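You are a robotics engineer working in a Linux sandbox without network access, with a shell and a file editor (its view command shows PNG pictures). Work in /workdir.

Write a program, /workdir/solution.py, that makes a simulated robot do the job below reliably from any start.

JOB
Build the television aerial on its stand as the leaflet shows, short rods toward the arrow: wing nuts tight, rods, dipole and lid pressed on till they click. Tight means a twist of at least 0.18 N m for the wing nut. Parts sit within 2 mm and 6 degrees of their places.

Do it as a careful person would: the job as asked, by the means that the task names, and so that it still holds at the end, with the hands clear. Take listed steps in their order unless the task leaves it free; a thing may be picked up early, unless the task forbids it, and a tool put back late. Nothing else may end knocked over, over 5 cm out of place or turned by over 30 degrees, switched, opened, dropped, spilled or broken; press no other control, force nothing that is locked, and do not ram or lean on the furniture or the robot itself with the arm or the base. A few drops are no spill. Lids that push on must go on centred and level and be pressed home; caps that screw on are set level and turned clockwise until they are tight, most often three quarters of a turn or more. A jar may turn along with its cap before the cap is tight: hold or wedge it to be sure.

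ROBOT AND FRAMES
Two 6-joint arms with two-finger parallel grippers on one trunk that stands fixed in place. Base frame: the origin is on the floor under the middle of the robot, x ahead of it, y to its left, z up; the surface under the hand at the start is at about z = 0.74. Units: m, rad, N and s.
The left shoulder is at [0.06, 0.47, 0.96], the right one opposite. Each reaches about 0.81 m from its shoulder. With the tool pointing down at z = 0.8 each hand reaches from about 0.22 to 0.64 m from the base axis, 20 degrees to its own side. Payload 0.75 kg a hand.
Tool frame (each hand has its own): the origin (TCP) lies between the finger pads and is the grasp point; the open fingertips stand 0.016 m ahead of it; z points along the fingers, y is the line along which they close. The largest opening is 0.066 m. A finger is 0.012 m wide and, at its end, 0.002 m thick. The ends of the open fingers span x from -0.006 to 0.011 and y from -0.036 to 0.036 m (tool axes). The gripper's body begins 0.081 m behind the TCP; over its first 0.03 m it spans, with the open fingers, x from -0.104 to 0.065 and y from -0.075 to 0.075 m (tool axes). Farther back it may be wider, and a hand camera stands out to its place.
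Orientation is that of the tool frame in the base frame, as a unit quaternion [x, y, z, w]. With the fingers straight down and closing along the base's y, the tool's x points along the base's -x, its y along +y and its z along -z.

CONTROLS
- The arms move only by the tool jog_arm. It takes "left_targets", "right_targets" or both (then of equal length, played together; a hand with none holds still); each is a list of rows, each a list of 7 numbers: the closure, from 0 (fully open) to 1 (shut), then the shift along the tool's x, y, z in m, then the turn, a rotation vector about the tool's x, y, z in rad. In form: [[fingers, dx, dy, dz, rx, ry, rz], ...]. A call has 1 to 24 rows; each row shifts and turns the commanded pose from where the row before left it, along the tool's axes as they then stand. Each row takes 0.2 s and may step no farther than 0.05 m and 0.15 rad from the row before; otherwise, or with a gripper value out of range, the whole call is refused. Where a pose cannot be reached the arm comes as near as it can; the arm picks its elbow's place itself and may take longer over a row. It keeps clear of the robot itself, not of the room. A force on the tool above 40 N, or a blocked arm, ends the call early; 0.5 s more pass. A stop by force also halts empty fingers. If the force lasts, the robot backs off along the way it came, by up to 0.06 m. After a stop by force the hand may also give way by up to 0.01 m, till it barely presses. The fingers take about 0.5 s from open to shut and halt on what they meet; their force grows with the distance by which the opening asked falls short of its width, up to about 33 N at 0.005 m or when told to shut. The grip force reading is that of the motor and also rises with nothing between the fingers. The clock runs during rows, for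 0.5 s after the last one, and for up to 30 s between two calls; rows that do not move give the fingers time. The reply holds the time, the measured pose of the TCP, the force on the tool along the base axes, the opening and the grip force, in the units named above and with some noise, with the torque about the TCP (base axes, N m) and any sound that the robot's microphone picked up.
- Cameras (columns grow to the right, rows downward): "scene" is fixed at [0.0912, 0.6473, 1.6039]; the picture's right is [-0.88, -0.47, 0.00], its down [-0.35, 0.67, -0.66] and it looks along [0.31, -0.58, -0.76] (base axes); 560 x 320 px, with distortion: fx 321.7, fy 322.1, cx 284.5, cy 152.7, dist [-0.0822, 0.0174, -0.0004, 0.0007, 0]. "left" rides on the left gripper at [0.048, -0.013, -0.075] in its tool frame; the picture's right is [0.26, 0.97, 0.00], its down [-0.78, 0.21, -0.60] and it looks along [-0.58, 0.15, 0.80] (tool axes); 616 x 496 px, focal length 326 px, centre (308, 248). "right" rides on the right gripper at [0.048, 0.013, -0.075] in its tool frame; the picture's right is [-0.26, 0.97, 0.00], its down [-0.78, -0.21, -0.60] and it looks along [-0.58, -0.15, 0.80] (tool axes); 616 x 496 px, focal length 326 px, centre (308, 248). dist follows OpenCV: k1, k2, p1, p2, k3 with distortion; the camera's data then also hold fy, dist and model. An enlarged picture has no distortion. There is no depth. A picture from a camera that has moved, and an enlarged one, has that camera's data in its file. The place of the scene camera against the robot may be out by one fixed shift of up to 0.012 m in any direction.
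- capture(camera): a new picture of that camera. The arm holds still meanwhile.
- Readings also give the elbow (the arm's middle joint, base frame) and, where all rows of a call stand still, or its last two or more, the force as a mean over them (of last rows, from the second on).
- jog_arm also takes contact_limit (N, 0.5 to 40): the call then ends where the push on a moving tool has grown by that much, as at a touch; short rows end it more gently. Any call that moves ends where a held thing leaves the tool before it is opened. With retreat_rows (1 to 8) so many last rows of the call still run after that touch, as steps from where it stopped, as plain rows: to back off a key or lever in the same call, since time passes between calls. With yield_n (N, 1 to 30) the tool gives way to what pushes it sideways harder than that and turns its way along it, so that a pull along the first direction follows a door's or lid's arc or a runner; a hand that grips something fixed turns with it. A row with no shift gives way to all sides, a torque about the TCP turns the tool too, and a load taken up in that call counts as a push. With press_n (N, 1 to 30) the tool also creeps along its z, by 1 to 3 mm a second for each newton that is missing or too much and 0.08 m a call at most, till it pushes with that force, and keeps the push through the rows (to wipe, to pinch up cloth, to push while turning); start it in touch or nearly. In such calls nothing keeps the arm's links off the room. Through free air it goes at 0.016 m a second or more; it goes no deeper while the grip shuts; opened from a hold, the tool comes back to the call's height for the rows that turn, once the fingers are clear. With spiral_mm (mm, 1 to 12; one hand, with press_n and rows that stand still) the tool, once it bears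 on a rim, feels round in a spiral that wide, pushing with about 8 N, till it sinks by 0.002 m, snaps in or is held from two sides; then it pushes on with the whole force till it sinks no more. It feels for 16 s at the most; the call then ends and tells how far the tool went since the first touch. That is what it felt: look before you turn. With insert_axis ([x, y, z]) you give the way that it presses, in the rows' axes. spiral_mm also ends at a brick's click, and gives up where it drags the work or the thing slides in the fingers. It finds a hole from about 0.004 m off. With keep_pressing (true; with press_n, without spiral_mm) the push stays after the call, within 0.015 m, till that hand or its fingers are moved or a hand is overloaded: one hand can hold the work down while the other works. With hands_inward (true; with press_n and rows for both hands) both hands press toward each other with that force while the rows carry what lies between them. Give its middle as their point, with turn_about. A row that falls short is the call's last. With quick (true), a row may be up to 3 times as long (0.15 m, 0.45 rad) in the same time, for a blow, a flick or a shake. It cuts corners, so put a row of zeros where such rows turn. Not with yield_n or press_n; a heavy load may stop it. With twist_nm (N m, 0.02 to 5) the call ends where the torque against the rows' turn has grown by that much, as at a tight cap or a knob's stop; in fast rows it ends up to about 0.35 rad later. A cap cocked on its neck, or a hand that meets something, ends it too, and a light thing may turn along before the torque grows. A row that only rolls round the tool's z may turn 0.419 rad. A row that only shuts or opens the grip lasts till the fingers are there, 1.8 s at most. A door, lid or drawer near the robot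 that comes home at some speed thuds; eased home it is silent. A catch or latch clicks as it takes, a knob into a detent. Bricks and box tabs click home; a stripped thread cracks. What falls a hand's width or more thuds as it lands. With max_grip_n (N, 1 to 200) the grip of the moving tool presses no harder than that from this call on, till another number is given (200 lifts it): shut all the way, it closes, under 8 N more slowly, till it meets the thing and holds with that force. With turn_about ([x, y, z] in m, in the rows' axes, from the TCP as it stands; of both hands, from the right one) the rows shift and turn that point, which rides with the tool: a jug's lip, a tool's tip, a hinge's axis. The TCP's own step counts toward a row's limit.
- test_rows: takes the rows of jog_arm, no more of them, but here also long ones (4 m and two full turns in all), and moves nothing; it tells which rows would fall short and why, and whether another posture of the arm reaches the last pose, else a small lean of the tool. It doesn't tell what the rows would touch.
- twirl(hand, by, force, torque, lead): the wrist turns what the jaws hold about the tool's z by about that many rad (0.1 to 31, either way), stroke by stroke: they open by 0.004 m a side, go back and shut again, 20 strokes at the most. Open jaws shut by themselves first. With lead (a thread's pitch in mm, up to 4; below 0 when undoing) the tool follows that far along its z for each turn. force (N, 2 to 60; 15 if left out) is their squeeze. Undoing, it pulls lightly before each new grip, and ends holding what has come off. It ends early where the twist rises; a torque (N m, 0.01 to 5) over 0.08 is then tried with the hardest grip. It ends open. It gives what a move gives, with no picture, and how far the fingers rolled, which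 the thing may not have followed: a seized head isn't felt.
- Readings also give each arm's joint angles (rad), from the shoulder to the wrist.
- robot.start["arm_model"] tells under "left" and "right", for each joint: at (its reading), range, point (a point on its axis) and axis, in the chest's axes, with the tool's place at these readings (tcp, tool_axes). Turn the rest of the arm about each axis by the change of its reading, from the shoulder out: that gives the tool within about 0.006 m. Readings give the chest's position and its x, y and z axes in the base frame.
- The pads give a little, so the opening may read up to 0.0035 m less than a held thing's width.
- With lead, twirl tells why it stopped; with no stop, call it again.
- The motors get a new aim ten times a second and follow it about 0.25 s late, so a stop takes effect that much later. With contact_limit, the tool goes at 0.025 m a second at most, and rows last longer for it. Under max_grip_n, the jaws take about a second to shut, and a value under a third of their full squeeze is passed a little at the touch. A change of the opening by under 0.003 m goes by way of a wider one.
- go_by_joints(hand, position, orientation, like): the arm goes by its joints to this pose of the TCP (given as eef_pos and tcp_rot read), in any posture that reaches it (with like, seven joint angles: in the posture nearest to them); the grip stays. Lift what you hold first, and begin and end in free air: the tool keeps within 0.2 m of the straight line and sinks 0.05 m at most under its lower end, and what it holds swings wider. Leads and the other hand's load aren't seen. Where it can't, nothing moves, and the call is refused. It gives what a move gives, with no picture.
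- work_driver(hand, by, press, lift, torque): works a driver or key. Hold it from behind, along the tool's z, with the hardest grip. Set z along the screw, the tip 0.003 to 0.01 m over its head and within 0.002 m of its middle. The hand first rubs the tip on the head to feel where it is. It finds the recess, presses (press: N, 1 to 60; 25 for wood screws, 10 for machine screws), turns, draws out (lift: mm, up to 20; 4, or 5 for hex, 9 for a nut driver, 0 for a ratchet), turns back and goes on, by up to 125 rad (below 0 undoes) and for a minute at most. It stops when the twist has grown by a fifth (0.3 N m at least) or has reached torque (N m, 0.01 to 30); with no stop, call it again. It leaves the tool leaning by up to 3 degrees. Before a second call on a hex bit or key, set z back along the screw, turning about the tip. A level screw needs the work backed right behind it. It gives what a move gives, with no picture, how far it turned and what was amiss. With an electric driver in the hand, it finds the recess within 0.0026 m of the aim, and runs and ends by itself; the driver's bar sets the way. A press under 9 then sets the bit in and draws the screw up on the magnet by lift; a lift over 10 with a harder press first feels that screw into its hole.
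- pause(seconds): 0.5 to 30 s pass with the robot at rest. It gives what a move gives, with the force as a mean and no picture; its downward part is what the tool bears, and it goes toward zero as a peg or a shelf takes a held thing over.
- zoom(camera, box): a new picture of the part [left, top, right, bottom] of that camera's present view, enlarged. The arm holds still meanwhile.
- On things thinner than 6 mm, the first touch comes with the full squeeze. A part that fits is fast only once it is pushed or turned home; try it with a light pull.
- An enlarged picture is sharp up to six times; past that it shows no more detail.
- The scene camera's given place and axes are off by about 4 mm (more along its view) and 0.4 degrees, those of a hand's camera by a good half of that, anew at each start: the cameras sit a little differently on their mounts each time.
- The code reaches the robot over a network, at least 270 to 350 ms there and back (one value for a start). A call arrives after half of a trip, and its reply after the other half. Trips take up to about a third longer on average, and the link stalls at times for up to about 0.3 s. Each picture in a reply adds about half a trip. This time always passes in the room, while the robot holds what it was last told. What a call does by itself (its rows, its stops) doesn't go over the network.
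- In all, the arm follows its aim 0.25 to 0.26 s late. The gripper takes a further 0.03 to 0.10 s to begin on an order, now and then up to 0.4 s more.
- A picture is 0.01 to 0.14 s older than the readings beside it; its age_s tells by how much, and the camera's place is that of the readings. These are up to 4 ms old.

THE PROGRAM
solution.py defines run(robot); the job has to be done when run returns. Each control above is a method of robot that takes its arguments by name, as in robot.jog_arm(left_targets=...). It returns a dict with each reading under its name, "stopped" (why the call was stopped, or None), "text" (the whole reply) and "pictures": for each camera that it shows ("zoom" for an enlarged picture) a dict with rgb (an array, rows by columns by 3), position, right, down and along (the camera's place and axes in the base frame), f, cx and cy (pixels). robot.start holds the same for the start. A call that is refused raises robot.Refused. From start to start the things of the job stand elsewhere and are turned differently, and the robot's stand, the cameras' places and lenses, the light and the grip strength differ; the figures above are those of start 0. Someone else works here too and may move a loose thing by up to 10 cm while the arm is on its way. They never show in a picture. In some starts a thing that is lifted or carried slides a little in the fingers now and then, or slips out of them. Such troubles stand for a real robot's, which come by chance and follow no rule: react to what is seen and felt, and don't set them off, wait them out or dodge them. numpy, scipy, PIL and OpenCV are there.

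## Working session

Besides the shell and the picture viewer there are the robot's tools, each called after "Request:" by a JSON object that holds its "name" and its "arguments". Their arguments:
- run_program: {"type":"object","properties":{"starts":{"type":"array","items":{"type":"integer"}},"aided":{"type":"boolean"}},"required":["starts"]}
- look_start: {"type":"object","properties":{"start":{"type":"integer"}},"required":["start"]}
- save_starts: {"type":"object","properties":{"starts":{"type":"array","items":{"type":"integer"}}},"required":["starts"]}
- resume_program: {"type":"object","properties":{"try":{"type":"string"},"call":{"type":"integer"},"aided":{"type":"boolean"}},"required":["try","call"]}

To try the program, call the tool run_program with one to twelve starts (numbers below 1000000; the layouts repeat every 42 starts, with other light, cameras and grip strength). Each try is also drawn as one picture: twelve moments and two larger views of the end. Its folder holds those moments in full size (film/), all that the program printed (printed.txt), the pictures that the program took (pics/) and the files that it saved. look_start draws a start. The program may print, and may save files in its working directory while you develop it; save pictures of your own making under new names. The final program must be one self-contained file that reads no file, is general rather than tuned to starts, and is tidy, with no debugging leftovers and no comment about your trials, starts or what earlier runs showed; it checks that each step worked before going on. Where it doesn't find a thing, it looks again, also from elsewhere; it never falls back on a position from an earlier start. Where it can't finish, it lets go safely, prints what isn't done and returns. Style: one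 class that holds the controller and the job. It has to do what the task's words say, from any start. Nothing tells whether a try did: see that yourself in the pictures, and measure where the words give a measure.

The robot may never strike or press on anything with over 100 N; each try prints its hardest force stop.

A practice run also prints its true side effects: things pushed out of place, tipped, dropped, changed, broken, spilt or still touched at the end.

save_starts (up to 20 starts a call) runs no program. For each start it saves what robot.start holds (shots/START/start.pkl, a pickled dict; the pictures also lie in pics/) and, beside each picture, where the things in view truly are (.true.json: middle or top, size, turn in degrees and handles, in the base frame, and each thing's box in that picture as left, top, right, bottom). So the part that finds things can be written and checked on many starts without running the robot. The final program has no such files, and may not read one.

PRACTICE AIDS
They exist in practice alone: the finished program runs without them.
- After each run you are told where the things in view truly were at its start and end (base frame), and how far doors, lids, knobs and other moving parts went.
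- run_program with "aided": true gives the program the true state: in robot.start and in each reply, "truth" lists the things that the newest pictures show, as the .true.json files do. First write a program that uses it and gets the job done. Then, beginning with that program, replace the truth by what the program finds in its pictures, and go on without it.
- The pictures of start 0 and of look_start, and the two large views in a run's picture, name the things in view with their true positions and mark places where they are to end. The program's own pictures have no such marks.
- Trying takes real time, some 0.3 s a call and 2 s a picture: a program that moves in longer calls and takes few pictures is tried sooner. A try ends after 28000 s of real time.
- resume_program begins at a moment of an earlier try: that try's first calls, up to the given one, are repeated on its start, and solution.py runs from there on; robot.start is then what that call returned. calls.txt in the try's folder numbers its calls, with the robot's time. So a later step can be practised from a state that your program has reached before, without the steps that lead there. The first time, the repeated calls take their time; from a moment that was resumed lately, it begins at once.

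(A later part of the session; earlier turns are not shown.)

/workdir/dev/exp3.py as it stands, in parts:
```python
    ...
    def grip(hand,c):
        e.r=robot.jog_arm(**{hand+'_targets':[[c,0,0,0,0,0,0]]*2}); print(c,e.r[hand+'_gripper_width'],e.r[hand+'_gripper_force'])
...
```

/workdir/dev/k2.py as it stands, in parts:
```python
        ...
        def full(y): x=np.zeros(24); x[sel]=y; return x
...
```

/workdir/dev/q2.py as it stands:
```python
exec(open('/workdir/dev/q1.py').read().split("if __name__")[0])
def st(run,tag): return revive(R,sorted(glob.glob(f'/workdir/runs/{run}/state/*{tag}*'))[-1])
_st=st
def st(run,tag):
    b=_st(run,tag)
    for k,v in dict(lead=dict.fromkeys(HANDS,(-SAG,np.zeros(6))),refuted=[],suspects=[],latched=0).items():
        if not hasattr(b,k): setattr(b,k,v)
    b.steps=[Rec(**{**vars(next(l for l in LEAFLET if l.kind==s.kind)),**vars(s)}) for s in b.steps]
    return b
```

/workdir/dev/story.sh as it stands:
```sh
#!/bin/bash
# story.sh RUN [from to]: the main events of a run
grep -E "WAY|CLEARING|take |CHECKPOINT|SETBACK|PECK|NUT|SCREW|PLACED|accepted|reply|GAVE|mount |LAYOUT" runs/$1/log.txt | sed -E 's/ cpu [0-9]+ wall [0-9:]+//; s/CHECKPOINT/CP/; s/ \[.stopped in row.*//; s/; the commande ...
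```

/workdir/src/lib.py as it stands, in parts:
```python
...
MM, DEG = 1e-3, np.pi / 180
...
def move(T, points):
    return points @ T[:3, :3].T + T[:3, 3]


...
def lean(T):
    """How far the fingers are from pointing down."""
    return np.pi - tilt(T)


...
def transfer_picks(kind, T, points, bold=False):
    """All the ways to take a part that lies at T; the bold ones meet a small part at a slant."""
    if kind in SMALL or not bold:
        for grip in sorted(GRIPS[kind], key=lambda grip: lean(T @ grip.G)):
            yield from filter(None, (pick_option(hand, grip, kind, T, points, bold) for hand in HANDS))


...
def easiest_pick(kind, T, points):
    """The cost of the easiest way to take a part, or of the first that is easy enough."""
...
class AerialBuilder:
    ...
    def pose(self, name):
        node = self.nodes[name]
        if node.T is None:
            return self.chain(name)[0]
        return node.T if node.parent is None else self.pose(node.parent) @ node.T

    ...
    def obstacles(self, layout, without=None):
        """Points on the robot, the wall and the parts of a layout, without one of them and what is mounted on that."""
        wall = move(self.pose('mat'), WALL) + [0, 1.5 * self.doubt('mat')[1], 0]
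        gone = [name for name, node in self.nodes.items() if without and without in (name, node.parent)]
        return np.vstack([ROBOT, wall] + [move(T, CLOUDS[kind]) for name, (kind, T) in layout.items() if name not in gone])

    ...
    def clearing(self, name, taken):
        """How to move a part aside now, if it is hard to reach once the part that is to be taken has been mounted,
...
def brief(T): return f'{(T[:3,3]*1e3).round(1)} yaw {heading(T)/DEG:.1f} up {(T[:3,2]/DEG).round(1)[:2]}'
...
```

Request:
{"name": "run_program", "arguments": {"starts": [0,1,2,5,7,9,10,12,14,15,17,19], "aided": true}}

```text
start 0: the program ran to its end; ended at 3102 s after 1344 calls; force stops 0; side effects: uhf dipole is still touched; picture: runs/037_start0/film.png
truly, at the start (base frame, m): aerial stand middle [0.506, -0.027, 0.803], turned -91.0 degrees; aerial boom middle [0.331, -0.027, 0.761], turned -91.0 degrees; boom clamp middle [0.596, -0.014, 0.753], turned 66.0 degrees; reflector bracket middle [0.404, 0.19, 0.793], turned -91.0 degrees; balun board middle [0.422, -0.401, 0.757], turned 11.0 degrees; wing nut middle [0.638, 0.113, 0.756], turned -73.0 degrees; wing nut middle [0.574, 0.254, 0.756], turned 33.0 degrees; wing nut middle [0.391, 0.447, 0.747], turned -179.0 degrees; folded dipole middle [0.399, -0.17, 0.761], turned -1.0 degrees; dipole lid middle [0.567, -0.281, 0.759], turned -44.0 degrees; reflector rod middle [0.497, 0.393, 0.758], turned -91.0 degrees; reflector rod middle [0.497, 0.346, 0.758], turned -91.0 degrees; reflector rod middle [0.496, 0.299, 0.758], turned -91.0 degrees; long director rod middle [0.382, -0.351, 0.758], turned -91.0 degrees; long director rod middle [0.643, -0.527, 0.751], turned -8.0 degrees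; medium director rod middle [0.521, -0.531, 0.751], turned -25.0 degrees
truly, at the end (base frame, m): aerial stand middle [0.598, 0.012, 0.803], turned -97.0 degrees; aerial boom middle [0.598, 0.01, 0.846], turned -97.0 degrees; boom clamp middle [0.651, -0.013, 0.749], turned 83.0 degrees; reflector bracket middle [0.625, 0.24, 0.884], turned -97.0 degrees; balun board middle [0.422, -0.401, 0.757], turned 11.0 degrees; wing nut middle [0.602, 0.047, 0.856], turned -83.0 degrees; wing nut middle [0.596, -0.003, 0.856], turned -4.0 degrees; wing nut middle [0.63, 0.286, 0.86], turned -107.0 degrees; folded dipole middle [0.377, -0.507, 1.093], turned -96.0 degrees; dipole lid middle [0.567, -0.281, 0.759], turned -44.0 degrees; reflector rod middle [0.497, 0.393, 0.758], turned -91.0 degrees; reflector rod middle [0.497, 0.346, 0.758], turned -91.0 degrees; reflector rod middle [0.496, 0.299, 0.758], turned -91.0 degrees; long director rod middle [0.382, -0.351, 0.758], turned -91.0 degrees; long director rod middle [0.643, -0.527, 0.751], turned -8.0 degrees; medium director rod middle [0.521, -0.531, 0.751], turned -25.0 degrees
GAVE UP clamp
GAVE UP nut
imit')
                                       ^^^^^^^^^^^^^^^^^^^^^^^^^^^^^^
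SystemExit: time limit
 4

start 1: the program ran to its end; ended at 3104 s after 1376 calls; force stops 0; side effects: none; picture: runs/037_start1/film.png
truly, at the start (base frame, m): aerial stand middle [0.51, 0.015, 0.803], turned -90.0 degrees; aerial boom middle [0.335, 0.013, 0.761], turned -90.0 degrees; boom clamp middle [0.49, 0.24, 0.753], turned -161.0 degrees; reflector bracket middle [0.405, 0.23, 0.793], turned -90.0 degrees; balun board middle [0.623, -0.064, 0.757], turned -87.0 degrees; wing nut middle [0.584, 0.257, 0.756], turned 63.0 degrees; wing nut middle [0.592, 0.043, 0.756], turned -69.0 degrees; wing nut middle [0.633, 0.119, 0.756], turned 167.0 degrees; folded dipole middle [0.405, -0.13, 0.761], turned 0.0 degrees; dipole lid middle [0.55, -0.252, 0.759], turned 134.0 degrees; reflector rod middle [0.44, 0.486, 0.747], turned 92.0 degrees; reflector rod middle [0.495, 0.388, 0.758], turned -90.0 degrees; reflector rod middle [0.495, 0.341, 0.758], turned -90.0 degrees; long director rod middle [0.39, -0.311, 0.758], turned -90.0 degrees; long director rod middle [0.547, -0.448, 0.751], turned -128.0 degrees; medium director rod middle [0.39, -0.358, 0.758], turned -90.0 degrees
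truly, at the end (base frame, m): aerial stand middle [0.5, 0.0, 0.803], turned -89.0 degrees; aerial boom middle [0.5, -0.004, 0.846], turned -89.0 degrees; boom clamp middle [0.5, 0.01, 0.844], turned -89.0 degrees; reflector bracket middle [0.496, 0.23, 0.884], turned -89.0 degrees; wing nut middle [0.5, 0.035, 0.859], turned -3.0 degrees; wing nut middle [0.592, 0.043, 0.756], turned -69.0 degrees; wing nut middle [0.5, -0.015, 0.859], turned 82.0 degrees; folded dipole middle [0.497, 0.134, 0.852], turned 91.0 degrees; dipole lid middle [0.497, 0.134, 0.872], turned -89.0 degrees; reflector rod middle [0.44, 0.486, 0.747], turned 92.0 degrees; reflector rod middle [0.496, 0.235, 0.866], turned -89.0 degrees; reflector rod middle [0.496, 0.211, 0.9], turned -89.0 degrees; long director rod middle [0.39, -0.311, 0.758], turned -90.0 degrees; long director rod middle [0.547, -0.448, 0.751], turned -128.0 degrees; medium director rod middle [0.39, -0.358, 0.758], turned -90.0 degrees; medium director rod middle [0.631, -0.347, 0.758], turned -96.0 degrees
GAVE UP nut
imit')
                                       ^^^^^^^^^^^^^^^^^^^^^^^^^^^^^^
SystemExit: time limit
 10

start 2: the program ran to its end; ended at 3101 s after 1805 calls; force stops 0; side effects: uhf director1 is still touched; uhf director1 does not stay where it was left; picture: runs/037_start2/film.png
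truly, at the start (base frame, m): aerial stand middle [0.46, 0.115, 0.803], turned -90.0 degrees; aerial boom middle [0.285, 0.113, 0.761], turned -90.0 degrees; boom clamp middle [0.337, 0.207, 0.753], turned -95.0 degrees; reflector bracket middle [0.355, 0.33, 0.793], turned -90.0 degrees; balun board middle [0.585, 0.104, 0.757], turned -14.0 degrees; wing nut middle [0.542, 0.171, 0.756], turned -105.0 degrees; wing nut middle [0.588, 0.338, 0.756], turned 28.0 degrees; wing nut middle [0.416, 0.372, 0.756], turned 33.0 degrees; folded dipole middle [0.355, -0.03, 0.761], turned 0.0 degrees; dipole lid middle [0.578, -0.057, 0.759], turned -175.0 degrees; reflector rod middle [0.406, 0.58, 0.751], turned -90.0 degrees; reflector rod middle [0.466, 0.525, 0.758], turned 96.0 degrees; reflector rod middle [0.445, 0.441, 0.758], turned -90.0 degrees; long director rod middle [0.34, -0.211, 0.758], turned -90.0 degrees; long director rod middle [0.614, -0.214, 0.751], turned -3.0 degrees; medium director rod middle [0.36, -0.251, 0.758], turned -94.0 degrees
truly, at the end (base frame, m): aerial stand middle [0.461, 0.115, 0.803], turned -90.0 degrees; aerial boom middle [0.461, 0.113, 0.846], turned -91.0 degrees; boom clamp middle [0.462, 0.126, 0.844], turned 89.0 degrees; reflector bracket middle [0.465, 0.345, 0.884], turned -91.0 degrees; wing nut middle [0.465, 0.39, 0.86], turned -172.0 degrees; wing nut middle [0.461, 0.1, 0.859], turned 18.0 degrees; wing nut middle [0.461, 0.15, 0.859], turned -175.0 degrees; folded dipole middle [0.463, 0.25, 0.852], turned 89.0 degrees; dipole lid middle [0.463, 0.25, 0.872], turned 89.0 degrees; reflector rod middle [0.464, 0.325, 0.9], turned -91.0 degrees; reflector rod middle [0.465, 0.349, 0.866], turned 89.0 degrees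; reflector rod middle [0.464, 0.301, 0.934], turned -90.0 degrees; long director rod middle [0.464, 0.058, 0.863], turned 89.0 degrees; medium director rod middle [0.36, -0.251, 0.758], turned -94.0 degrees; medium director rod middle [0.516, -0.405, 0.751], turned 130.0 degrees; short director rod middle [0.464, -0.181, 0.758], turned -4.0 degrees
imit')
                                       ^^^^^^^^^^^^^^^^^^^^^^^^^^^^^^
SystemExit: time limit
 13

start 5: the program ran to its end; ended at 2640 s after 1399 calls; force stops 0; side effects: none; picture: runs/037_start5/film.png
truly, at the start (base frame, m): aerial stand middle [0.46, 0.015, 0.803], turned -90.0 degrees; aerial boom middle [0.285, 0.013, 0.761], turned -90.0 degrees; boom clamp middle [0.542, 0.095, 0.753], turned -77.0 degrees; reflector bracket middle [0.355, 0.231, 0.793], turned -90.0 degrees; balun board middle [0.576, -0.063, 0.757], turned 146.0 degrees; wing nut middle [0.372, 0.05, 0.756], turned 38.0 degrees; wing nut middle [0.513, 0.28, 0.756], turned -81.0 degrees; wing nut middle [0.543, 0.463, 0.756], turned 4.0 degrees; folded dipole middle [0.355, -0.13, 0.761], turned 0.0 degrees; dipole lid middle [0.397, -0.505, 0.752], turned -150.0 degrees; reflector rod middle [0.445, 0.435, 0.758], turned -90.0 degrees; reflector rod middle [0.445, 0.388, 0.758], turned -90.0 degrees; reflector rod middle [0.445, 0.341, 0.758], turned -90.0 degrees; long director rod middle [0.314, -0.471, 0.751], turned 176.0 degrees; long director rod middle [0.575, -0.406, 0.758], turned -93.0 degrees; medium director rod middle [0.553, -0.268, 0.758], turned -83.0 degrees
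truly, at the end (base frame, m): aerial stand middle [0.46, 0.012, 0.803], turned -91.0 degrees; aerial boom middle [0.46, 0.009, 0.846], turned -91.0 degrees; boom clamp middle [0.46, 0.021, 0.844], turned -91.0 degrees; reflector bracket middle [0.463, 0.241, 0.884], turned -91.0 degrees; wing nut middle [0.459, -0.003, 0.859], turned -59.0 degrees; wing nut middle [0.46, 0.047, 0.859], turned 74.0 degrees; folded dipole middle [0.462, 0.147, 0.852], turned 90.0 degrees; dipole lid middle [0.462, 0.146, 0.873], turned 90.0 degrees; reflector rod middle [0.463, 0.222, 0.9], turned 88.0 degrees; reflector rod middle [0.463, 0.246, 0.866], turned -89.0 degrees; reflector rod middle [0.463, 0.198, 0.934], turned -91.0 degrees; long director rod middle [0.459, -0.048, 0.85], turned 89.0 degrees; long director rod middle [0.461, 0.09, 0.85], turned 89.0 degrees; medium director rod middle [0.458, -0.158, 0.85], turned -90.0 degrees; medium director rod middle [0.459, -0.103, 0.85], turned -91.0 degrees; short director rod middle [0.458, -0.213, 0.85], turned -90.0 degrees
mounted 18 t 2639.9

start 7: the program ran to its end; ended at 2500 s after 1335 calls; force stops 0; side effects: none; picture: runs/037_start7/film.png
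truly, at the start (base frame, m): aerial stand middle [0.508, 0.077, 0.803], turned -91.0 degrees; aerial boom middle [0.335, 0.063, 0.761], turned -90.0 degrees; boom clamp middle [0.399, 0.108, 0.753], turned 100.0 degrees; reflector bracket middle [0.405, 0.28, 0.793], turned -90.0 degrees; balun board middle [0.603, -0.355, 0.757], turned -145.0 degrees; wing nut middle [0.636, 0.433, 0.756], turned 171.0 degrees; wing nut middle [0.486, 0.437, 0.756], turned -81.0 degrees; wing nut middle [0.542, 0.537, 0.747], turned 175.0 degrees; folded dipole middle [0.405, -0.08, 0.761], turned 0.0 degrees; dipole lid middle [0.575, -0.184, 0.759], turned -92.0 degrees; reflector rod middle [0.495, 0.485, 0.758], turned -90.0 degrees; reflector rod middle [0.599, 0.207, 0.758], turned -175.0 degrees; reflector rod middle [0.495, 0.391, 0.758], turned -90.0 degrees; long director rod middle [0.39, -0.261, 0.758], turned -90.0 degrees; long director rod middle [0.593, -0.43, 0.751], turned 103.0 degrees; medium director rod middle [0.39, -0.308, 0.758], turned -90.0 degrees
truly, at the end (base frame, m): aerial stand middle [0.51, 0.075, 0.803], turned -91.0 degrees; aerial boom middle [0.51, 0.072, 0.846], turned -92.0 degrees; boom clamp middle [0.51, 0.084, 0.844], turned -92.0 degrees; reflector bracket middle [0.516, 0.304, 0.884], turned -92.0 degrees; wing nut middle [0.51, 0.06, 0.859], turned 16.0 degrees; wing nut middle [0.511, 0.11, 0.859], turned -62.0 degrees; wing nut middle [0.517, 0.349, 0.86], turned 46.0 degrees; folded dipole middle [0.514, 0.209, 0.852], turned 89.0 degrees; dipole lid middle [0.514, 0.209, 0.872], turned 88.0 degrees; reflector rod middle [0.516, 0.308, 0.866], turned -92.0 degrees; reflector rod middle [0.516, 0.285, 0.9], turned 88.0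 degrees; reflector rod middle [0.515, 0.261, 0.934], turned -92.0 degrees; long director rod middle [0.508, 0.014, 0.85], turned -92.0 degrees; long director rod middle [0.512, 0.152, 0.85], turned -92.0 degrees; medium director rod middle [0.507, -0.041, 0.85], turned 88.0 degrees; medium director rod middle [0.506, -0.096, 0.85], turned -92.0 degrees
mounted 18 t 2500.2

start 9: the program ran to its end; ended at 3104 s after 1831 calls; force stops 1, the hardest at 49 N; side effects: uhf director4 is still touched; picture: runs/037_start9/film.png
truly, at the start (base frame, m): aerial stand middle [0.46, 0.015, 0.803], turned -90.0 degrees; aerial boom middle [0.265, 0.052, 0.761], turned 90.0 degrees; boom clamp middle [0.362, 0.115, 0.753], turned -22.0 degrees; reflector bracket middle [0.355, 0.23, 0.793], turned -90.0 degrees; balun board middle [0.581, -0.148, 0.757], turned 142.0 degrees; wing nut middle [0.504, 0.307, 0.756], turned 10.0 degrees; wing nut middle [0.557, 0.15, 0.756], turned 14.0 degrees; wing nut middle [0.588, 0.103, 0.756], turned 143.0 degrees; folded dipole middle [0.355, -0.13, 0.761], turned 0.0 degrees; dipole lid middle [0.533, -0.478, 0.752], turned 53.0 degrees; reflector rod middle [0.445, 0.435, 0.758], turned -90.0 degrees; reflector rod middle [0.445, 0.388, 0.758], turned -90.0 degrees; reflector rod middle [0.445, 0.341, 0.758], turned -90.0 degrees; long director rod middle [0.34, -0.311, 0.758], turned -90.0 degrees; long director rod middle [0.51, -0.405, 0.758], turned -90.0 degrees; medium director rod middle [0.34, -0.358, 0.758], turned -90.0 degrees
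truly, at the end (base frame, m): aerial stand middle [0.461, 0.014, 0.803], turned -90.0 degrees; aerial boom middle [0.461, 0.011, 0.846], turned -90.0 degrees; boom clamp middle [0.461, 0.023, 0.844], turned 90.0 degrees; reflector bracket middle [0.462, 0.243, 0.884], turned -90.0 degrees; wing nut middle [0.461, 0.049, 0.859], turned 72.0 degrees; wing nut middle [0.462, 0.288, 0.86], turned 166.0 degrees; wing nut middle [0.461, -0.001, 0.859], turned 73.0 degrees; folded dipole middle [0.461, 0.148, 0.852], turned 90.0 degrees; dipole lid middle [0.461, 0.148, 0.872], turned -90.0 degrees; reflector rod middle [0.462, 0.248, 0.866], turned 90.0 degrees; reflector rod middle [0.462, 0.224, 0.9], turned -90.0 degrees; reflector rod middle [0.462, 0.2, 0.934], turned -89.0 degrees; long director rod middle [0.461, 0.091, 0.85], turned 90.0 degrees; long director rod middle [0.461, -0.047, 0.85], turned -89.0 degrees; medium director rod middle [0.461, -0.102, 0.85], turned -90.0 degrees; medium director rod middle [0.461, -0.157, 0.85], turned 90.0 degrees
GAVE UP green
imit')
                                       ^^^^^^^^^^^^^^^^^^^^^^^^^^^^^^
SystemExit: time limit
 16

start 10: the program ran to its end; ended at 3101 s after 1128 calls; force stops 0; side effects: uhf nut1 is still touched; picture: runs/037_start10/film.png
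truly, at the start (base frame, m): aerial stand middle [0.51, 0.015, 0.803], turned -90.0 degrees; aerial boom middle [0.335, 0.013, 0.761], turned -90.0 degrees; boom clamp middle [0.584, 0.083, 0.753], turned -89.0 degrees; reflector bracket middle [0.405, 0.23, 0.793], turned -90.0 degrees; balun board middle [0.566, -0.299, 0.757], turned -155.0 degrees; wing nut middle [0.286, 0.152, 0.752], turned 177.0 degrees; wing nut middle [0.276, 0.06, 0.747], turned -96.0 degrees; wing nut middle [0.613, 0.187, 0.756], turned 95.0 degrees; folded dipole middle [0.405, -0.13, 0.761], turned 0.0 degrees; dipole lid middle [0.474, -0.201, 0.759], turned -176.0 degrees; reflector rod middle [0.495, 0.435, 0.758], turned -90.0 degrees; reflector rod middle [0.495, 0.388, 0.758], turned -90.0 degrees; reflector rod middle [0.495, 0.341, 0.758], turned -90.0 degrees; long director rod middle [0.39, -0.311, 0.758], turned -90.0 degrees; long director rod middle [0.474, -0.393, 0.758], turned -91.0 degrees; medium director rod middle [0.39, -0.358, 0.758], turned -90.0 degrees
truly, at the end (base frame, m): aerial stand middle [0.505, 0.02, 0.803], turned -90.0 degrees; aerial boom middle [0.505, 0.017, 0.846], turned -90.0 degrees; boom clamp middle [0.574, 0.296, 0.785], turned 72.0 degrees; reflector bracket middle [0.405, 0.23, 0.793], turned -90.0 degrees; balun board middle [0.566, -0.299, 0.757], turned -155.0 degrees; wing nut middle [0.287, 0.152, 0.752], turned 177.0 degrees; wing nut middle [0.505, 0.055, 0.856], turned 23.0 degrees; folded dipole middle [0.405, -0.13, 0.761], turned 0.0 degrees; dipole lid middle [0.474, -0.201, 0.759], turned -176.0 degrees; reflector rod middle [0.497, 0.441, 0.758], turned -89.0 degrees; reflector rod middle [0.495, 0.388, 0.758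], turned -90.0 degrees; reflector rod middle [0.495, 0.341, 0.758], turned -90.0 degrees; long director rod middle [0.39, -0.311, 0.758], turned -90.0 degrees; long director rod middle [0.474, -0.393, 0.758], turned -91.0 degrees; medium director rod middle [0.39, -0.358, 0.758], turned -90.0 degrees; medium director rod middle [0.618, -0.143, 0.758], turned 170.0 degrees
GAVE UP clamp
imit')
                                       ^^^^^^^^^^^^^^^^^^^^^^^^^^^^^^
SystemExit: time limit
 2

start 12: the program ran to its end; ended at 3101 s after 1479 calls; force stops 0; side effects: uhf reflector0 is still touched; picture: runs/037_start12/film.png
truly, at the start (base frame, m): aerial stand middle [0.443, 0.035, 0.803], turned 92.0 degrees; aerial boom middle [0.285, 0.062, 0.761], turned -90.0 degrees; boom clamp middle [0.334, 0.131, 0.753], turned 109.0 degrees; reflector bracket middle [0.355, 0.28, 0.793], turned -90.0 degrees; balun board middle [0.529, -0.147, 0.757], turned 173.0 degrees; wing nut middle [0.553, 0.101, 0.756], turned 72.0 degrees; wing nut middle [0.509, 0.345, 0.756], turned -173.0 degrees; wing nut middle [0.587, 0.143, 0.756], turned -5.0 degrees; folded dipole middle [0.355, -0.08, 0.761], turned 0.0 degrees; dipole lid middle [0.45, -0.175, 0.759], turned -90.0 degrees; reflector rod middle [0.445, 0.485, 0.758], turned -90.0 degrees; reflector rod middle [0.481, 0.523, 0.751], turned 94.0 degrees; reflector rod middle [0.536, 0.435, 0.758], turned 92.0 degrees; long director rod middle [0.34, -0.261, 0.758], turned -90.0 degrees; long director rod middle [0.51, -0.355, 0.758], turned -90.0 degrees; medium director rod middle [0.639, -0.456, 0.751], turned -89.0 degrees
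truly, at the end (base frame, m): aerial stand middle [0.444, 0.038, 0.803], turned 92.0 degrees; aerial boom middle [0.443, 0.04, 0.846], turned 93.0 degrees; boom clamp middle [0.444, 0.028, 0.844], turned -87.0 degrees; reflector bracket middle [0.454, -0.192, 0.884], turned 93.0 degrees; wing nut middle [0.456, -0.237, 0.86], turned 65.0 degrees; wing nut middle [0.445, 0.003, 0.859], turned -84.0 degrees; wing nut middle [0.443, 0.053, 0.859], turned -96.0 degrees; folded dipole middle [0.449, -0.097, 0.852], turned -87.0 degrees; dipole lid middle [0.449, -0.097, 0.872], turned 94.0 degrees; reflector rod middle [0.453, -0.142, 0.938], turned -122.0 degrees; reflector rod middle [0.481, 0.523, 0.751], turned 92.0 degrees; reflector rod middle [0.454, -0.196, 0.865], turned -87.0 degrees; long director rod middle [0.34, -0.26, 0.758], turned -90.0 degrees; long director rod middle [0.51, -0.354, 0.758], turned -90.0 degrees; medium director rod middle [0.52, -0.307, 0.758], turned -90.0 degrees; short director rod middle [0.301, -0.308, 0.758], turned -90.0 degrees
GAVE UP reflector
imit')
                                       ^^^^^^^^^^^^^^^^^^^^^^^^^^^^^^
SystemExit: time limit
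 10

start 14: the program ran to its end; ended at 2778 s after 1464 calls; force stops 0; side effects: none; picture: runs/037_start14/film.png
truly, at the start (base frame, m): aerial stand middle [0.51, -0.035, 0.803], turned -90.0 degrees; aerial boom middle [0.335, -0.037, 0.761], turned -90.0 degrees; boom clamp middle [0.485, 0.169, 0.753], turned -171.0 degrees; reflector bracket middle [0.405, 0.181, 0.793], turned -90.0 degrees; balun board middle [0.596, -0.048, 0.757], turned 79.0 degrees; wing nut middle [0.608, 0.176, 0.756], turned -118.0 degrees; wing nut middle [0.466, 0.239, 0.756], turned -15.0 degrees; wing nut middle [0.609, 0.112, 0.756], turned 103.0 degrees; folded dipole middle [0.405, -0.18, 0.761], turned 0.0 degrees; dipole lid middle [0.477, -0.29, 0.759], turned -61.0 degrees; reflector rod middle [0.517, 0.413, 0.758], turned 87.0 degrees; reflector rod middle [0.626, 0.338, 0.758], turned -84.0 degrees; reflector rod middle [0.495, 0.291, 0.758], turned -90.0 degrees; long director rod middle [0.39, -0.361, 0.758], turned -90.0 degrees; long director rod middle [0.633, -0.501, 0.751], turned 113.0 degrees; medium director rod middle [0.454, -0.501, 0.751], turned 79.0 degrees
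truly, at the end (base frame, m): aerial stand middle [0.491, -0.046, 0.803], turned -89.0 degrees; aerial boom middle [0.491, -0.048, 0.846], turned -89.0 degrees; boom clamp middle [0.491, -0.036, 0.844], turned 91.0 degrees; reflector bracket middle [0.486, 0.184, 0.884], turned -89.0 degrees; wing nut middle [0.491, -0.061, 0.859], turned -127.0 degrees; wing nut middle [0.49, -0.011, 0.859], turned 60.0 degrees; folded dipole middle [0.488, 0.089, 0.852], turned -89.0 degrees; dipole lid middle [0.488, 0.089, 0.872], turned -89.0 degrees; reflector rod middle [0.486, 0.189, 0.866], turned 91.0 degrees; reflector rod middle [0.487, 0.141, 0.934], turned -88.0 degrees; reflector rod middle [0.486, 0.165, 0.9], turned 91.0 degrees; long director rod middle [0.493, -0.106, 0.85], turned 91.0 degrees; long director rod middle [0.489, 0.032, 0.85], turned -89.0 degrees; medium director rod middle [0.494, -0.161, 0.85], turned 92.0 degrees; medium director rod middle [0.496, -0.216, 0.85], turned 92.0 degrees; short director rod middle [0.497, -0.271, 0.85], turned -89.0 degrees
mounted 18 t 2778.1

start 15: the program ran to its end; ended at 3105 s after 1599 calls; force stops 2, the hardest at 59 N; side effects: uhf director4 is still touched; picture: runs/037_start15/film.png
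truly, at the start (base frame, m): aerial stand middle [0.482, -0.015, 0.803], turned -99.0 degrees; aerial boom middle [0.285, -0.037, 0.761], turned -90.0 degrees; boom clamp middle [0.439, 0.275, 0.753], turned 74.0 degrees; reflector bracket middle [0.355, 0.18, 0.793], turned -90.0 degrees; balun board middle [0.598, -0.31, 0.757], turned 111.0 degrees; wing nut middle [0.362, 0.297, 0.756], turned 17.0 degrees; wing nut middle [0.595, 0.252, 0.756], turned -58.0 degrees; folded dipole middle [0.355, -0.18, 0.761], turned 0.0 degrees; dipole lid middle [0.45, -0.275, 0.759], turned -90.0 degrees; reflector rod middle [0.445, 0.385, 0.758], turned -90.0 degrees; reflector rod middle [0.445, 0.338, 0.758], turned -90.0 degrees; reflector rod middle [0.435, 0.431, 0.751], turned 94.0 degrees; long director rod middle [0.34, -0.361, 0.758], turned -90.0 degrees; long director rod middle [0.563, -0.409, 0.758], turned 89.0 degrees; medium director rod middle [0.511, -0.477, 0.758], turned -85.0 degrees; medium director rod middle [0.55, -0.582, 0.751], turned 87.0 degrees
truly, at the end (base frame, m): aerial stand middle [0.482, -0.014, 0.803], turned -98.0 degrees; aerial boom middle [0.483, -0.016, 0.846], turned -98.0 degrees; boom clamp middle [0.484, -0.003, 0.844], turned -98.0 degrees; reflector bracket middle [0.514, 0.214, 0.884], turned -98.0 degrees; wing nut middle [0.487, 0.021, 0.859], turned 83.0 degrees; wing nut middle [0.48, -0.029, 0.859], turned -125.0 degrees; folded dipole middle [0.501, 0.12, 0.852], turned 82.0 degrees; dipole lid middle [0.501, 0.12, 0.872], turned -97.0 degrees; reflector rod middle [0.512, 0.195, 0.9], turned 83.0 degrees; reflector rod middle [0.515, 0.219, 0.866], turned -98.0 degrees; reflector rod middle [0.508, 0.171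, 0.934], turned -98.0 degrees; long director rod middle [0.494, 0.064, 0.85], turned -98.0 degrees; medium director rod middle [0.46, -0.182, 0.85], turned 82.0 degrees; medium director rod middle [0.468, -0.127, 0.85], turned 82.0 degrees; short director rod middle [0.277, -0.137, 0.774], turned -30.0 degrees; short director rod middle [0.453, -0.236, 0.85], turned -98.0 degrees
GAVE UP red
imit')
                                       ^^^^^^^^^^^^^^^^^^^^^^^^^^^^^^
SystemExit: time limit
 16

start 17: the program ran to its end; ended at 2226 s after 1200 calls; force stops 0; side effects: none; picture: runs/037_start17/film.png
truly, at the start (base frame, m): aerial stand middle [0.46, 0.115, 0.803], turned -90.0 degrees; aerial boom middle [0.285, 0.113, 0.761], turned -90.0 degrees; boom clamp middle [0.355, 0.19, 0.753], turned -90.0 degrees; reflector bracket middle [0.355, 0.331, 0.793], turned -90.0 degrees; balun board middle [0.585, -0.131, 0.757], turned 125.0 degrees; wing nut middle [0.528, 0.253, 0.756], turned 99.0 degrees; wing nut middle [0.435, 0.372, 0.756], turned -168.0 degrees; wing nut middle [0.377, 0.426, 0.756], turned 121.0 degrees; folded dipole middle [0.355, -0.03, 0.761], turned 0.0 degrees; dipole lid middle [0.462, -0.099, 0.759], turned 95.0 degrees; reflector rod middle [0.445, 0.535, 0.758], turned -90.0 degrees; reflector rod middle [0.577, 0.431, 0.758], turned 94.0 degrees; reflector rod middle [0.583, 0.24, 0.758], turned 2.0 degrees; long director rod middle [0.34, -0.211, 0.758], turned -90.0 degrees; long director rod middle [0.423, -0.3, 0.758], turned 95.0 degrees; medium director rod middle [0.34, -0.258, 0.758], turned -90.0 degrees
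truly, at the end (base frame, m): aerial stand middle [0.462, 0.115, 0.803], turned -90.0 degrees; aerial boom middle [0.463, 0.111, 0.846], turned -90.0 degrees; boom clamp middle [0.463, 0.124, 0.844], turned 90.0 degrees; reflector bracket middle [0.464, 0.344, 0.884], turned -90.0 degrees; wing nut middle [0.464, 0.389, 0.86], turned -101.0 degrees; wing nut middle [0.462, 0.15, 0.859], turned 21.0 degrees; folded dipole middle [0.464, 0.249, 0.852], turned 90.0 degrees; dipole lid middle [0.464, 0.249, 0.872], turned 90.0 degrees; reflector rod middle [0.464, 0.324, 0.9], turned -92.0 degrees; reflector rod middle [0.464, 0.3, 0.934], turned 90.0 degrees; reflector rod middle [0.464, 0.348, 0.866], turned -90.0 degrees; long director rod middle [0.463, 0.192, 0.85], turned -91.0 degrees; long director rod middle [0.463, 0.054, 0.85], turned -91.0 degrees; medium director rod middle [0.462, -0.001, 0.85], turned 90.0 degrees; medium director rod middle [0.462, -0.056, 0.85], turned -90.0 degrees; short director rod middle [0.462, -0.111, 0.85], turned 90.0 degrees
mounted 18 t 2225.5

start 19: the program ran to its end; ended at 2507 s after 1254 calls; force stops 0; side effects: none; picture: runs/037_start19/film.png
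truly, at the start (base frame, m): aerial stand middle [0.51, 0.065, 0.803], turned -90.0 degrees; aerial boom middle [0.335, 0.063, 0.761], turned -90.0 degrees; boom clamp middle [0.295, 0.205, 0.749], turned -81.0 degrees; reflector bracket middle [0.405, 0.28, 0.793], turned -90.0 degrees; balun board middle [0.616, -0.217, 0.757], turned 155.0 degrees; wing nut middle [0.52, 0.282, 0.756], turned -54.0 degrees; wing nut middle [0.637, 0.32, 0.756], turned -111.0 degrees; wing nut middle [0.604, 0.166, 0.756], turned -76.0 degrees; folded dipole middle [0.402, -0.045, 0.761], turned -8.0 degrees; dipole lid middle [0.529, -0.234, 0.759], turned 84.0 degrees; reflector rod middle [0.562, 0.511, 0.758], turned -93.0 degrees; reflector rod middle [0.495, 0.438, 0.758], turned -90.0 degrees; reflector rod middle [0.495, 0.391, 0.758], turned -90.0 degrees; long director rod middle [0.39, -0.261, 0.758], turned -90.0 degrees; long director rod middle [0.659, -0.453, 0.751], turned -25.0 degrees; medium director rod middle [0.453, -0.428, 0.751], turned 100.0 degrees
truly, at the end (base frame, m): aerial stand middle [0.509, 0.065, 0.803], turned -90.0 degrees; aerial boom middle [0.51, 0.062, 0.846], turned -89.0 degrees; boom clamp middle [0.51, 0.074, 0.844], turned 90.0 degrees; reflector bracket middle [0.507, 0.295, 0.884], turned -90.0 degrees; wing nut middle [0.509, 0.1, 0.859], turned 47.0 degrees; wing nut middle [0.507, 0.339, 0.86], turned 6.0 degrees; wing nut middle [0.509, 0.05, 0.859], turned -133.0 degrees; folded dipole middle [0.508, 0.199, 0.852], turned 91.0 degrees; dipole lid middle [0.508, 0.199, 0.872], turned -90.0 degrees; reflector rod middle [0.508, 0.276, 0.9], turned -90.0 degrees; reflector rod middle [0.507, 0.3, 0.866], turned 92.0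 degrees; reflector rod middle [0.508, 0.252, 0.934], turned -89.0 degrees; long director rod middle [0.51, 0.004, 0.85], turned -89.0 degrees; long director rod middle [0.509, 0.142, 0.85], turned 91.0 degrees; medium director rod middle [0.511, -0.051, 0.85], turned -90.0 degrees; medium director rod middle [0.512, -0.106, 0.85], turned -89.0 degrees
mounted 18 t 2506.3
```

```bash
cd /workdir; cat tmp/o1 | cut -c1-230; for s in 0 1 2 5 7 9 10 12 14 15 17 19; do echo "== $s"; grep -E "SETBACK|GAVE|REFAST" runs/037_start$s/log.txt | sed -E "s/SETBACK RuntimeError//; s/the //g; s/[(')]//g" | cut -c1-60 | tr '\n' ';' | cut -c1-1500; echo; done
```

```text
0 62s found 18 doubt [1.9 2.5] err 5.4 max 7.2 ['nut [0.391, 0.447] t90: d273 y31 t0'] ['nut 3'] [-35.   1.]
1 64s found 18 doubt [2.1 2.4] err 5.5 max 8.1 ['reflector [0.44, 0.486] t90: d118 y2 t0'] ['reflector 3'] [-35.  -0.]
2 49s found 19 doubt [1.8 1.8] err 3.4 max 6.4 [] [] [-35.  -0.]
6 46s found 19 doubt [2.2 2.4] err 3.0 max 9.2 ['nut [0.738, 0.305] t0: d5 y8 t1'] [] [-35.   1.]
7 58s found 17 doubt [2.5 2.2] err 8.4 max 12.6 ['nut [0.542, 0.537] t90: d110 y76 t0', 'reflector [0.599, 0.207] t0: d219 y83 t1'] ['reflector 3', 'nut 3'] [-33. -14.]
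9 57s found 17 doubt [2.8 2.2] err 3.1 max 10.8 ['green [0.627, -0.269] t180: d9000 y11 t0'] ['green 1', 'green 2'] [-34.  -0.]
10 48s found 17 doubt [2.  1.9] err 4.3 max 5.8 ['nut [0.286, 0.152] t42: d327 y82 t1', 'nut [0.276, 0.06] t90: d359 y11 t1'] ['nut 2', 'nut 3'] [-35.   0.]
12 69s found 15 doubt [1.9 2.1] err 6.7 max 11.0 ['boom [0.285, 0.062] t0: d9000 y90 t0', 'dipole [0.355, -0.08] t0: d9000 y0 t0', 'reflector [0.481, 0.523] t0: d53 y3 t0', 'red [0.34, -0.261] t0: d196 y1 t1'] ['dipole', 'boom', '
13 53s found 18 doubt [2.1 2.7] err 3.5 max 5.9 ['nut [0.481, 0.584] t14: d241 y68 t0'] ['nut 3'] [-35.   1.]
14 45s found 19 doubt [1.9 2.2] err 3.0 max 7.7 [] [] [-34.   0.]
16 42s found 19 doubt [2.1 1.9] err 5.4 max 8.4 [] [] [-35.   1.]
19 53s found 18 doubt [2.1 2.2] err 2.1 max 3.5 ['clamp [0.295, 0.205] t20: d9000 y81 t0', 'reflector [0.562, 0.511] t0: d3 y3 t10'] ['clamp'] [-35.   0.]
maxrss MB 281
== 0
[125] there is no way to take clamp ;[129] there is no way to take clamp ;[133] there is no way to take clamp ;[137] there is no way to take clamp ;[141] there is no way to take clamp ;[145] there is no way to take clamp ;[145] GAVE UP clamp;[293] nut 2 does not get tight ;[404] nut 2 does not get tight ;[490] nut 2 does not get tight ;[506] boom is not where it was ;[760] nut 1 does not get tight ;[962] place is out of reach ;[1055] place is out of reach ;[1055] SETBACK ValueErrormin iterable argument is empty Trac;[1055] SETBACK ValueErrormin iterable argument is empty Trac;[1055] SETBACK ValueErrormin iterable argument is empty Trac;[1055] GAVE UP nut;[1106] hand was stopped on its way ;[1124] fingers have missed nut 3 ;[1149] fingers have missed nut 1 ;[1338] hand was stopped on its way ;

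== 1
[617] boom is not where it was ;[795] there is no way to take nut 3 ;[806] there is no way to take nut 3 ;[821] there is no way to take nut 3 ;[835] there is no way to take nut 3 ;[844] there is no way to take nut 3 ;[856] there is no way to take nut 3 ;[856] GAVE UP nut;[963] balun has not stayed on its seat ;[1081] lid sits badly in fingers ;[1153] REFASTEN [lid, dipole] 1;[1174] REFASTEN [dipole] 1;[1189] dipole has not stayed on its seat ;

== 2
[358] bracket has not stayed on its seat ;[378] no free way for hand ;[696] REFASTEN [dipole] 2;[723] REFASTEN [] 2;[903] REFASTEN [lid, dipole] 1;[929] REFASTEN [dipole] 1;[1071] reflector 1 has shifted in fingers ;[1390] red 1 does not go on ;[1529] red 1 does not go on ;[1663] red 1 does not go on ;

== 5
[455] nut 1 does not get tight ;[822] balun has not stayed on its seat ;[839] balun sits badly in fingers ;[998] reflector 3 has shifted in fingers ;[1027] reflector 3 sits badly in fingers ;[1324] green 1 sits badly in fingers ;

== 7
[85] fingers have missed reflector 3 ;[473] nut 3 has turned in fingers ;[722] balun has shifted in fingers ;[997] reflector 3 does not go on ;

== 9
[494] dipole has not stayed on its seat ;[574] balun has not stayed on its seat ;[626] balun has not stayed on its seat ;[660] balun sits badly in fingers ;[802] REFASTEN [lid, dipole] 1;[826] REFASTEN [dipole] 1;[908] reflector 2 has shifted in fingers ;[1327] green 2 does not go on ;[1355] fingers have missed green 2 ;[1369] fingers have missed green 2 ;[1389] fingers have missed green 2 ;[1404] fingers have missed green 2 ;[1418] fingers have missed green 2 ;[1418] GAVE UP green;[1555] green 1 does not go on ;[1658] green 1 has shifted in fingers ;[1805] green 1 does not go on ;

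== 10
[141] hand was stopped on its way ;[320] fingers have missed clamp ;[453] no clamp is to be found ;[530] fingers have missed clamp ;[554] fingers have missed clamp ;[576] fingers have missed clamp ;[660] fingers have missed clamp ;[660] GAVE UP clamp;[857] nut 1 does not get tight ;[928] nut 1 does not get tight ;

== 12
[614] balun has not stayed on its seat ;[642] balun has not stayed on its seat ;[659] balun sits badly in fingers ;[752] REFASTEN [lid, dipole] 1;[779] REFASTEN [dipole] 1;[782] dipole has not stayed on its seat ;[944] reflector 2 has shifted in fingers ;[950] reflector 2 has turned in fingers ;[987] no free way for hand ;[1011] reflector 2 has shifted in fingers ;[1075] reflector 2 has shifted in fingers ;[1230] reflector 2 has shifted in fingers ;[1232] GAVE UP reflector;[1386] reflector 2 does not go on ;[1416] fingers have missed reflector 2 ;[1430] fingers have missed reflector 2 ;

== 14
[1186] place is out of reach ;[1249] place is out of reach ;[1254] red 2 has turned in fingers ;

== 15
[757] no free way for hand ;[1042] fingers have missed red 1 ;[1057] fingers have missed red 1 ;[1225] red 1 does not go on ;[1251] fingers have missed red 1 ;[1271] fingers have missed red 1 ;[1292] fingers have missed red 1 ;[1292] GAVE UP red;[1576] green 2 sits badly in fingers ;

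== 17
[783] reflector 2 has shifted in fingers ;[838] REFASTEN [reflector 2, reflector 1, lid, reflector 3, ;[852] REFASTEN [reflector 1, lid, reflector 3, dipole] 1;

== 19
[619] REFASTEN [lid, dipole] 1;[643] REFASTEN [dipole] 1;[757] reflector 2 has shifted in fingers ;[810] reflector 2 has shifted in fingers ;[874] reflector 2 has shifted in fingers ;
```

```bash
cd /workdir; bash dev/story.sh 037_start0 34 146 | cut -c1-140; echo; bash dev/story.sh 037_start10 100 460 | cut -c1-140 | grep -v "PECK"
```

```text
[43] accepted nut 3 0.56 [399.  436.9 743.2] yaw 165.1 up [ 0.4 57.1] 3 low 736
[47] accepted bracket 1.3 [411.4 187.1 749.3] yaw -91.1 up [-0.1 -0.7] 4 low 749
[47] LAYOUT [] 
[47] CP survey t 157.6
[47] WAY boom right 2.9 direct (0, 0)
[47] CLEARING green 2 right (0, 0)
[51] take green 2 right change [-1.9  0.6 -0.   1.3  6.8 -1.2] opening 0.024 lean 30 False
[67] WAY boom right 2.8 direct (0, 0)
[67] CLEARING nut 2 left (14, 0)
[71] take nut 2 left change [ 2.2  0.4  0.9  8.7 -1.1 -7.8] opening 0.029 lean 30 False
[88] WAY boom right 2.8 direct (0, 0)
[93] take boom right change [-0.6  0.3 -0.3  0.1 -0.3 -0.1] opening 0.029 lean 24 False
[100] mount boom right cost 1.3 ['stand']
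[107] CP hover boom t 333.4
[118] PECK boom [0. 0.] [-2.  -0.1  0.2 -0.4 -0.7 -0.2] False 0.0
[123] CP set boom t 352.7
[124] PLACED boom True [-0.7  0.4  0.5 -1.2  0.4 -0. ] False 0
[125] CP done boom t 352.7
[125] SETBACK RuntimeError('there is no way to take the clamp') 
[129] accepted clamp 0.93 [603.2 -20.8 749.4] yaw -114.8 up [-9.2  4.4] 1 low 747
[129] SETBACK RuntimeError('there is no way to take the clamp') 
[133] accepted clamp 0.98 [600.8 -20.5 748.8] yaw -114.7 up [-2.4  1. ] 1 low 748
[133] SETBACK RuntimeError('there is no way to take the clamp') 
[137] accepted clamp 1.05 [601.3 -20.1 745.9] yaw -114.6 up [-6.3  1.5] 1 low 744
[137] SETBACK RuntimeError('there is no way to take the clamp') 
[141] accepted clamp 0.94 [600.7 -20.7 748.4] yaw -114.7 up [-2.5  0.8] 1 low 748
[141] SETBACK RuntimeError('there is no way to take the clamp') 
[145] accepted clamp 1.06 [600.9 -20.2 745.6] yaw -114.6 up [-6.2  1.4] 1 low 743
[145] SETBACK RuntimeError('there is no way to take the clamp') 
[145] GAVE UP clamp

[126] LAYOUT ['nut 3'] 
[126] CP survey t 472.7
[126] WAY boom left 3.8 direct (0, 0)
[126] CLEARING clamp left (10, 0)
[129] take clamp left change [-0.2  0.3  0.3  0.3  0.1  0. ] opening 0.039 lean 32 False
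[141]    reply jog_arm stopped in row 9 (left hand): the held thing left the tool
[141] SETBACK RuntimeError('the hand was stopped on its way') 
[145] accepted clamp 0.76 [623.3  98.1 723.2] yaw 99.2 up [-11.2  18.2] 1 low 709
[145] accepted clamp 0.78 [621.2 104.1 737.1] yaw 102.3 up [-23.1  -0.5] 1 low 730
[145] accepted clamp 0.74 [620.6  99.3 725.2] yaw -80.3 up [-11.1  16.2] 1 low 712
[149] accepted clamp 1.92 [614.9 105.2 760.9] yaw 77.1 up [ 1.2 -0. ] 3 low 748
[153] WAY boom left 3.5 direct (0, 0)
[153] CLEARING clamp left (10, 0)
[156] take clamp left change [-1.3 -0.3  0.3  0.3  0.1 -0.2] opening 0.04 lean 30 False
[181] accepted clamp 0.4 [500.9 483.1 746.6] yaw 178.9 up [-0.9  1. ] 1 low 746
[185] WAY boom left 3.6 direct (0, 0)
[188] take boom left change [-0.6  0.7 -0.3  0.8 -0.4  0.1] opening 0.029 lean 24 False
[198] mount boom left cost 1.6 ['stand']
[205] CP hover boom t 679.3
[302] CP set boom t 795.9
[303] PLACED boom True [ 0.7  0.6  0.6 -0.6 -0.3  0. ] False 0
[304] CP done boom t 795.9
[304] WAY clamp left 2.5 direct (0, 0)
[307] take clamp left change [  3.1  22.8   2.9   0.2 -31.8   1.1] opening 0.036 lean 63 False
[307] WAY clamp left 10.9 staged (0, 8)
[310] take clamp left change [-7.5  1.6 -4.8 -5.5 23.5  2.8] opening 0.046 lean 28 False
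[310] WAY clamp left 8.3 staged (0, 0)
[312] take clamp left change [-3.1  0.   1.7 -1.1  2.7 -0.6] opening 0.044 lean 8 False
[320] SETBACK RuntimeError('the fingers have missed the clamp') 
[453] SETBACK RuntimeError('no clamp is to be found') 
```

```bash
cd /workdir; cat > dev/plan.py <<'E'
exec(open('/workdir/dev/q2.py').read())
def draw(b,pts,extra=[],f='/workdir/tmp/a.png'):
    im=np.full((600,1400,3),255,np.uint8)
    P=lambda p:(int(700-p[1]*1000),int(770-p[0]*1000))
    c=move(b.pose('mat'),np.array([(x,y,0) for x,y in ((-.18,-.45),(.18,-.45),(.18,.45),(-.18,.45))]))
    cv2.polylines(im,[np.array([P(p) for p in c])],True,(255,0,0))
    for p in pts: cv2.circle(im,P(p),1,(0,0,0) if p[2]<0.8 else (0,160,0))
    for p in extra: cv2.circle(im,P(p),2,(0,0,255))
    cv2.imwrite(f,im)
E
cat > tmp/c1.py <<'E'
exec(open('/workdir/dev/plan.py').read())
b=st('037_start0','survey'); name,taken='clamp','boom'
step, layout = b.step(), b.layout(); kind, T = layout[name]
after = {**layout, taken: (step.kind, layout[step.on][1] @ step.seats[0])}
print(brief(T),'now',easiest_pick(kind,T,b.obstacles(layout,name)),'later',easiest_pick(kind,T,b.obstacles(after,name)))
now=b.obstacles(layout,name)
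print([(o.hand,round(float(o.cost),1),o.grip.width,o.skew,round(lean(T@o.G)/DEG)) for o in transfer_picks(kind,T,now)])
print([(o.hand,round(float(o.cost),1),o.grip.width,o.skew,round(lean(T@o.G)/DEG)) for o in transfer_picks(kind,T,now,True)][:10])
t=time.time(); w=b.clearing(name,taken); print('clearing',w and (w.hand,round(w.cost,1),brief(w.stage.T)),round(time.time()-t,1))
draw(b,b.obstacles(after))
E
python3 tmp/c1.py
```

```text
[602.1 -20.3 747.1] yaw -114.9 up [-0.9  0.7] now inf later inf
[]
[]
clearing None 7.2
```

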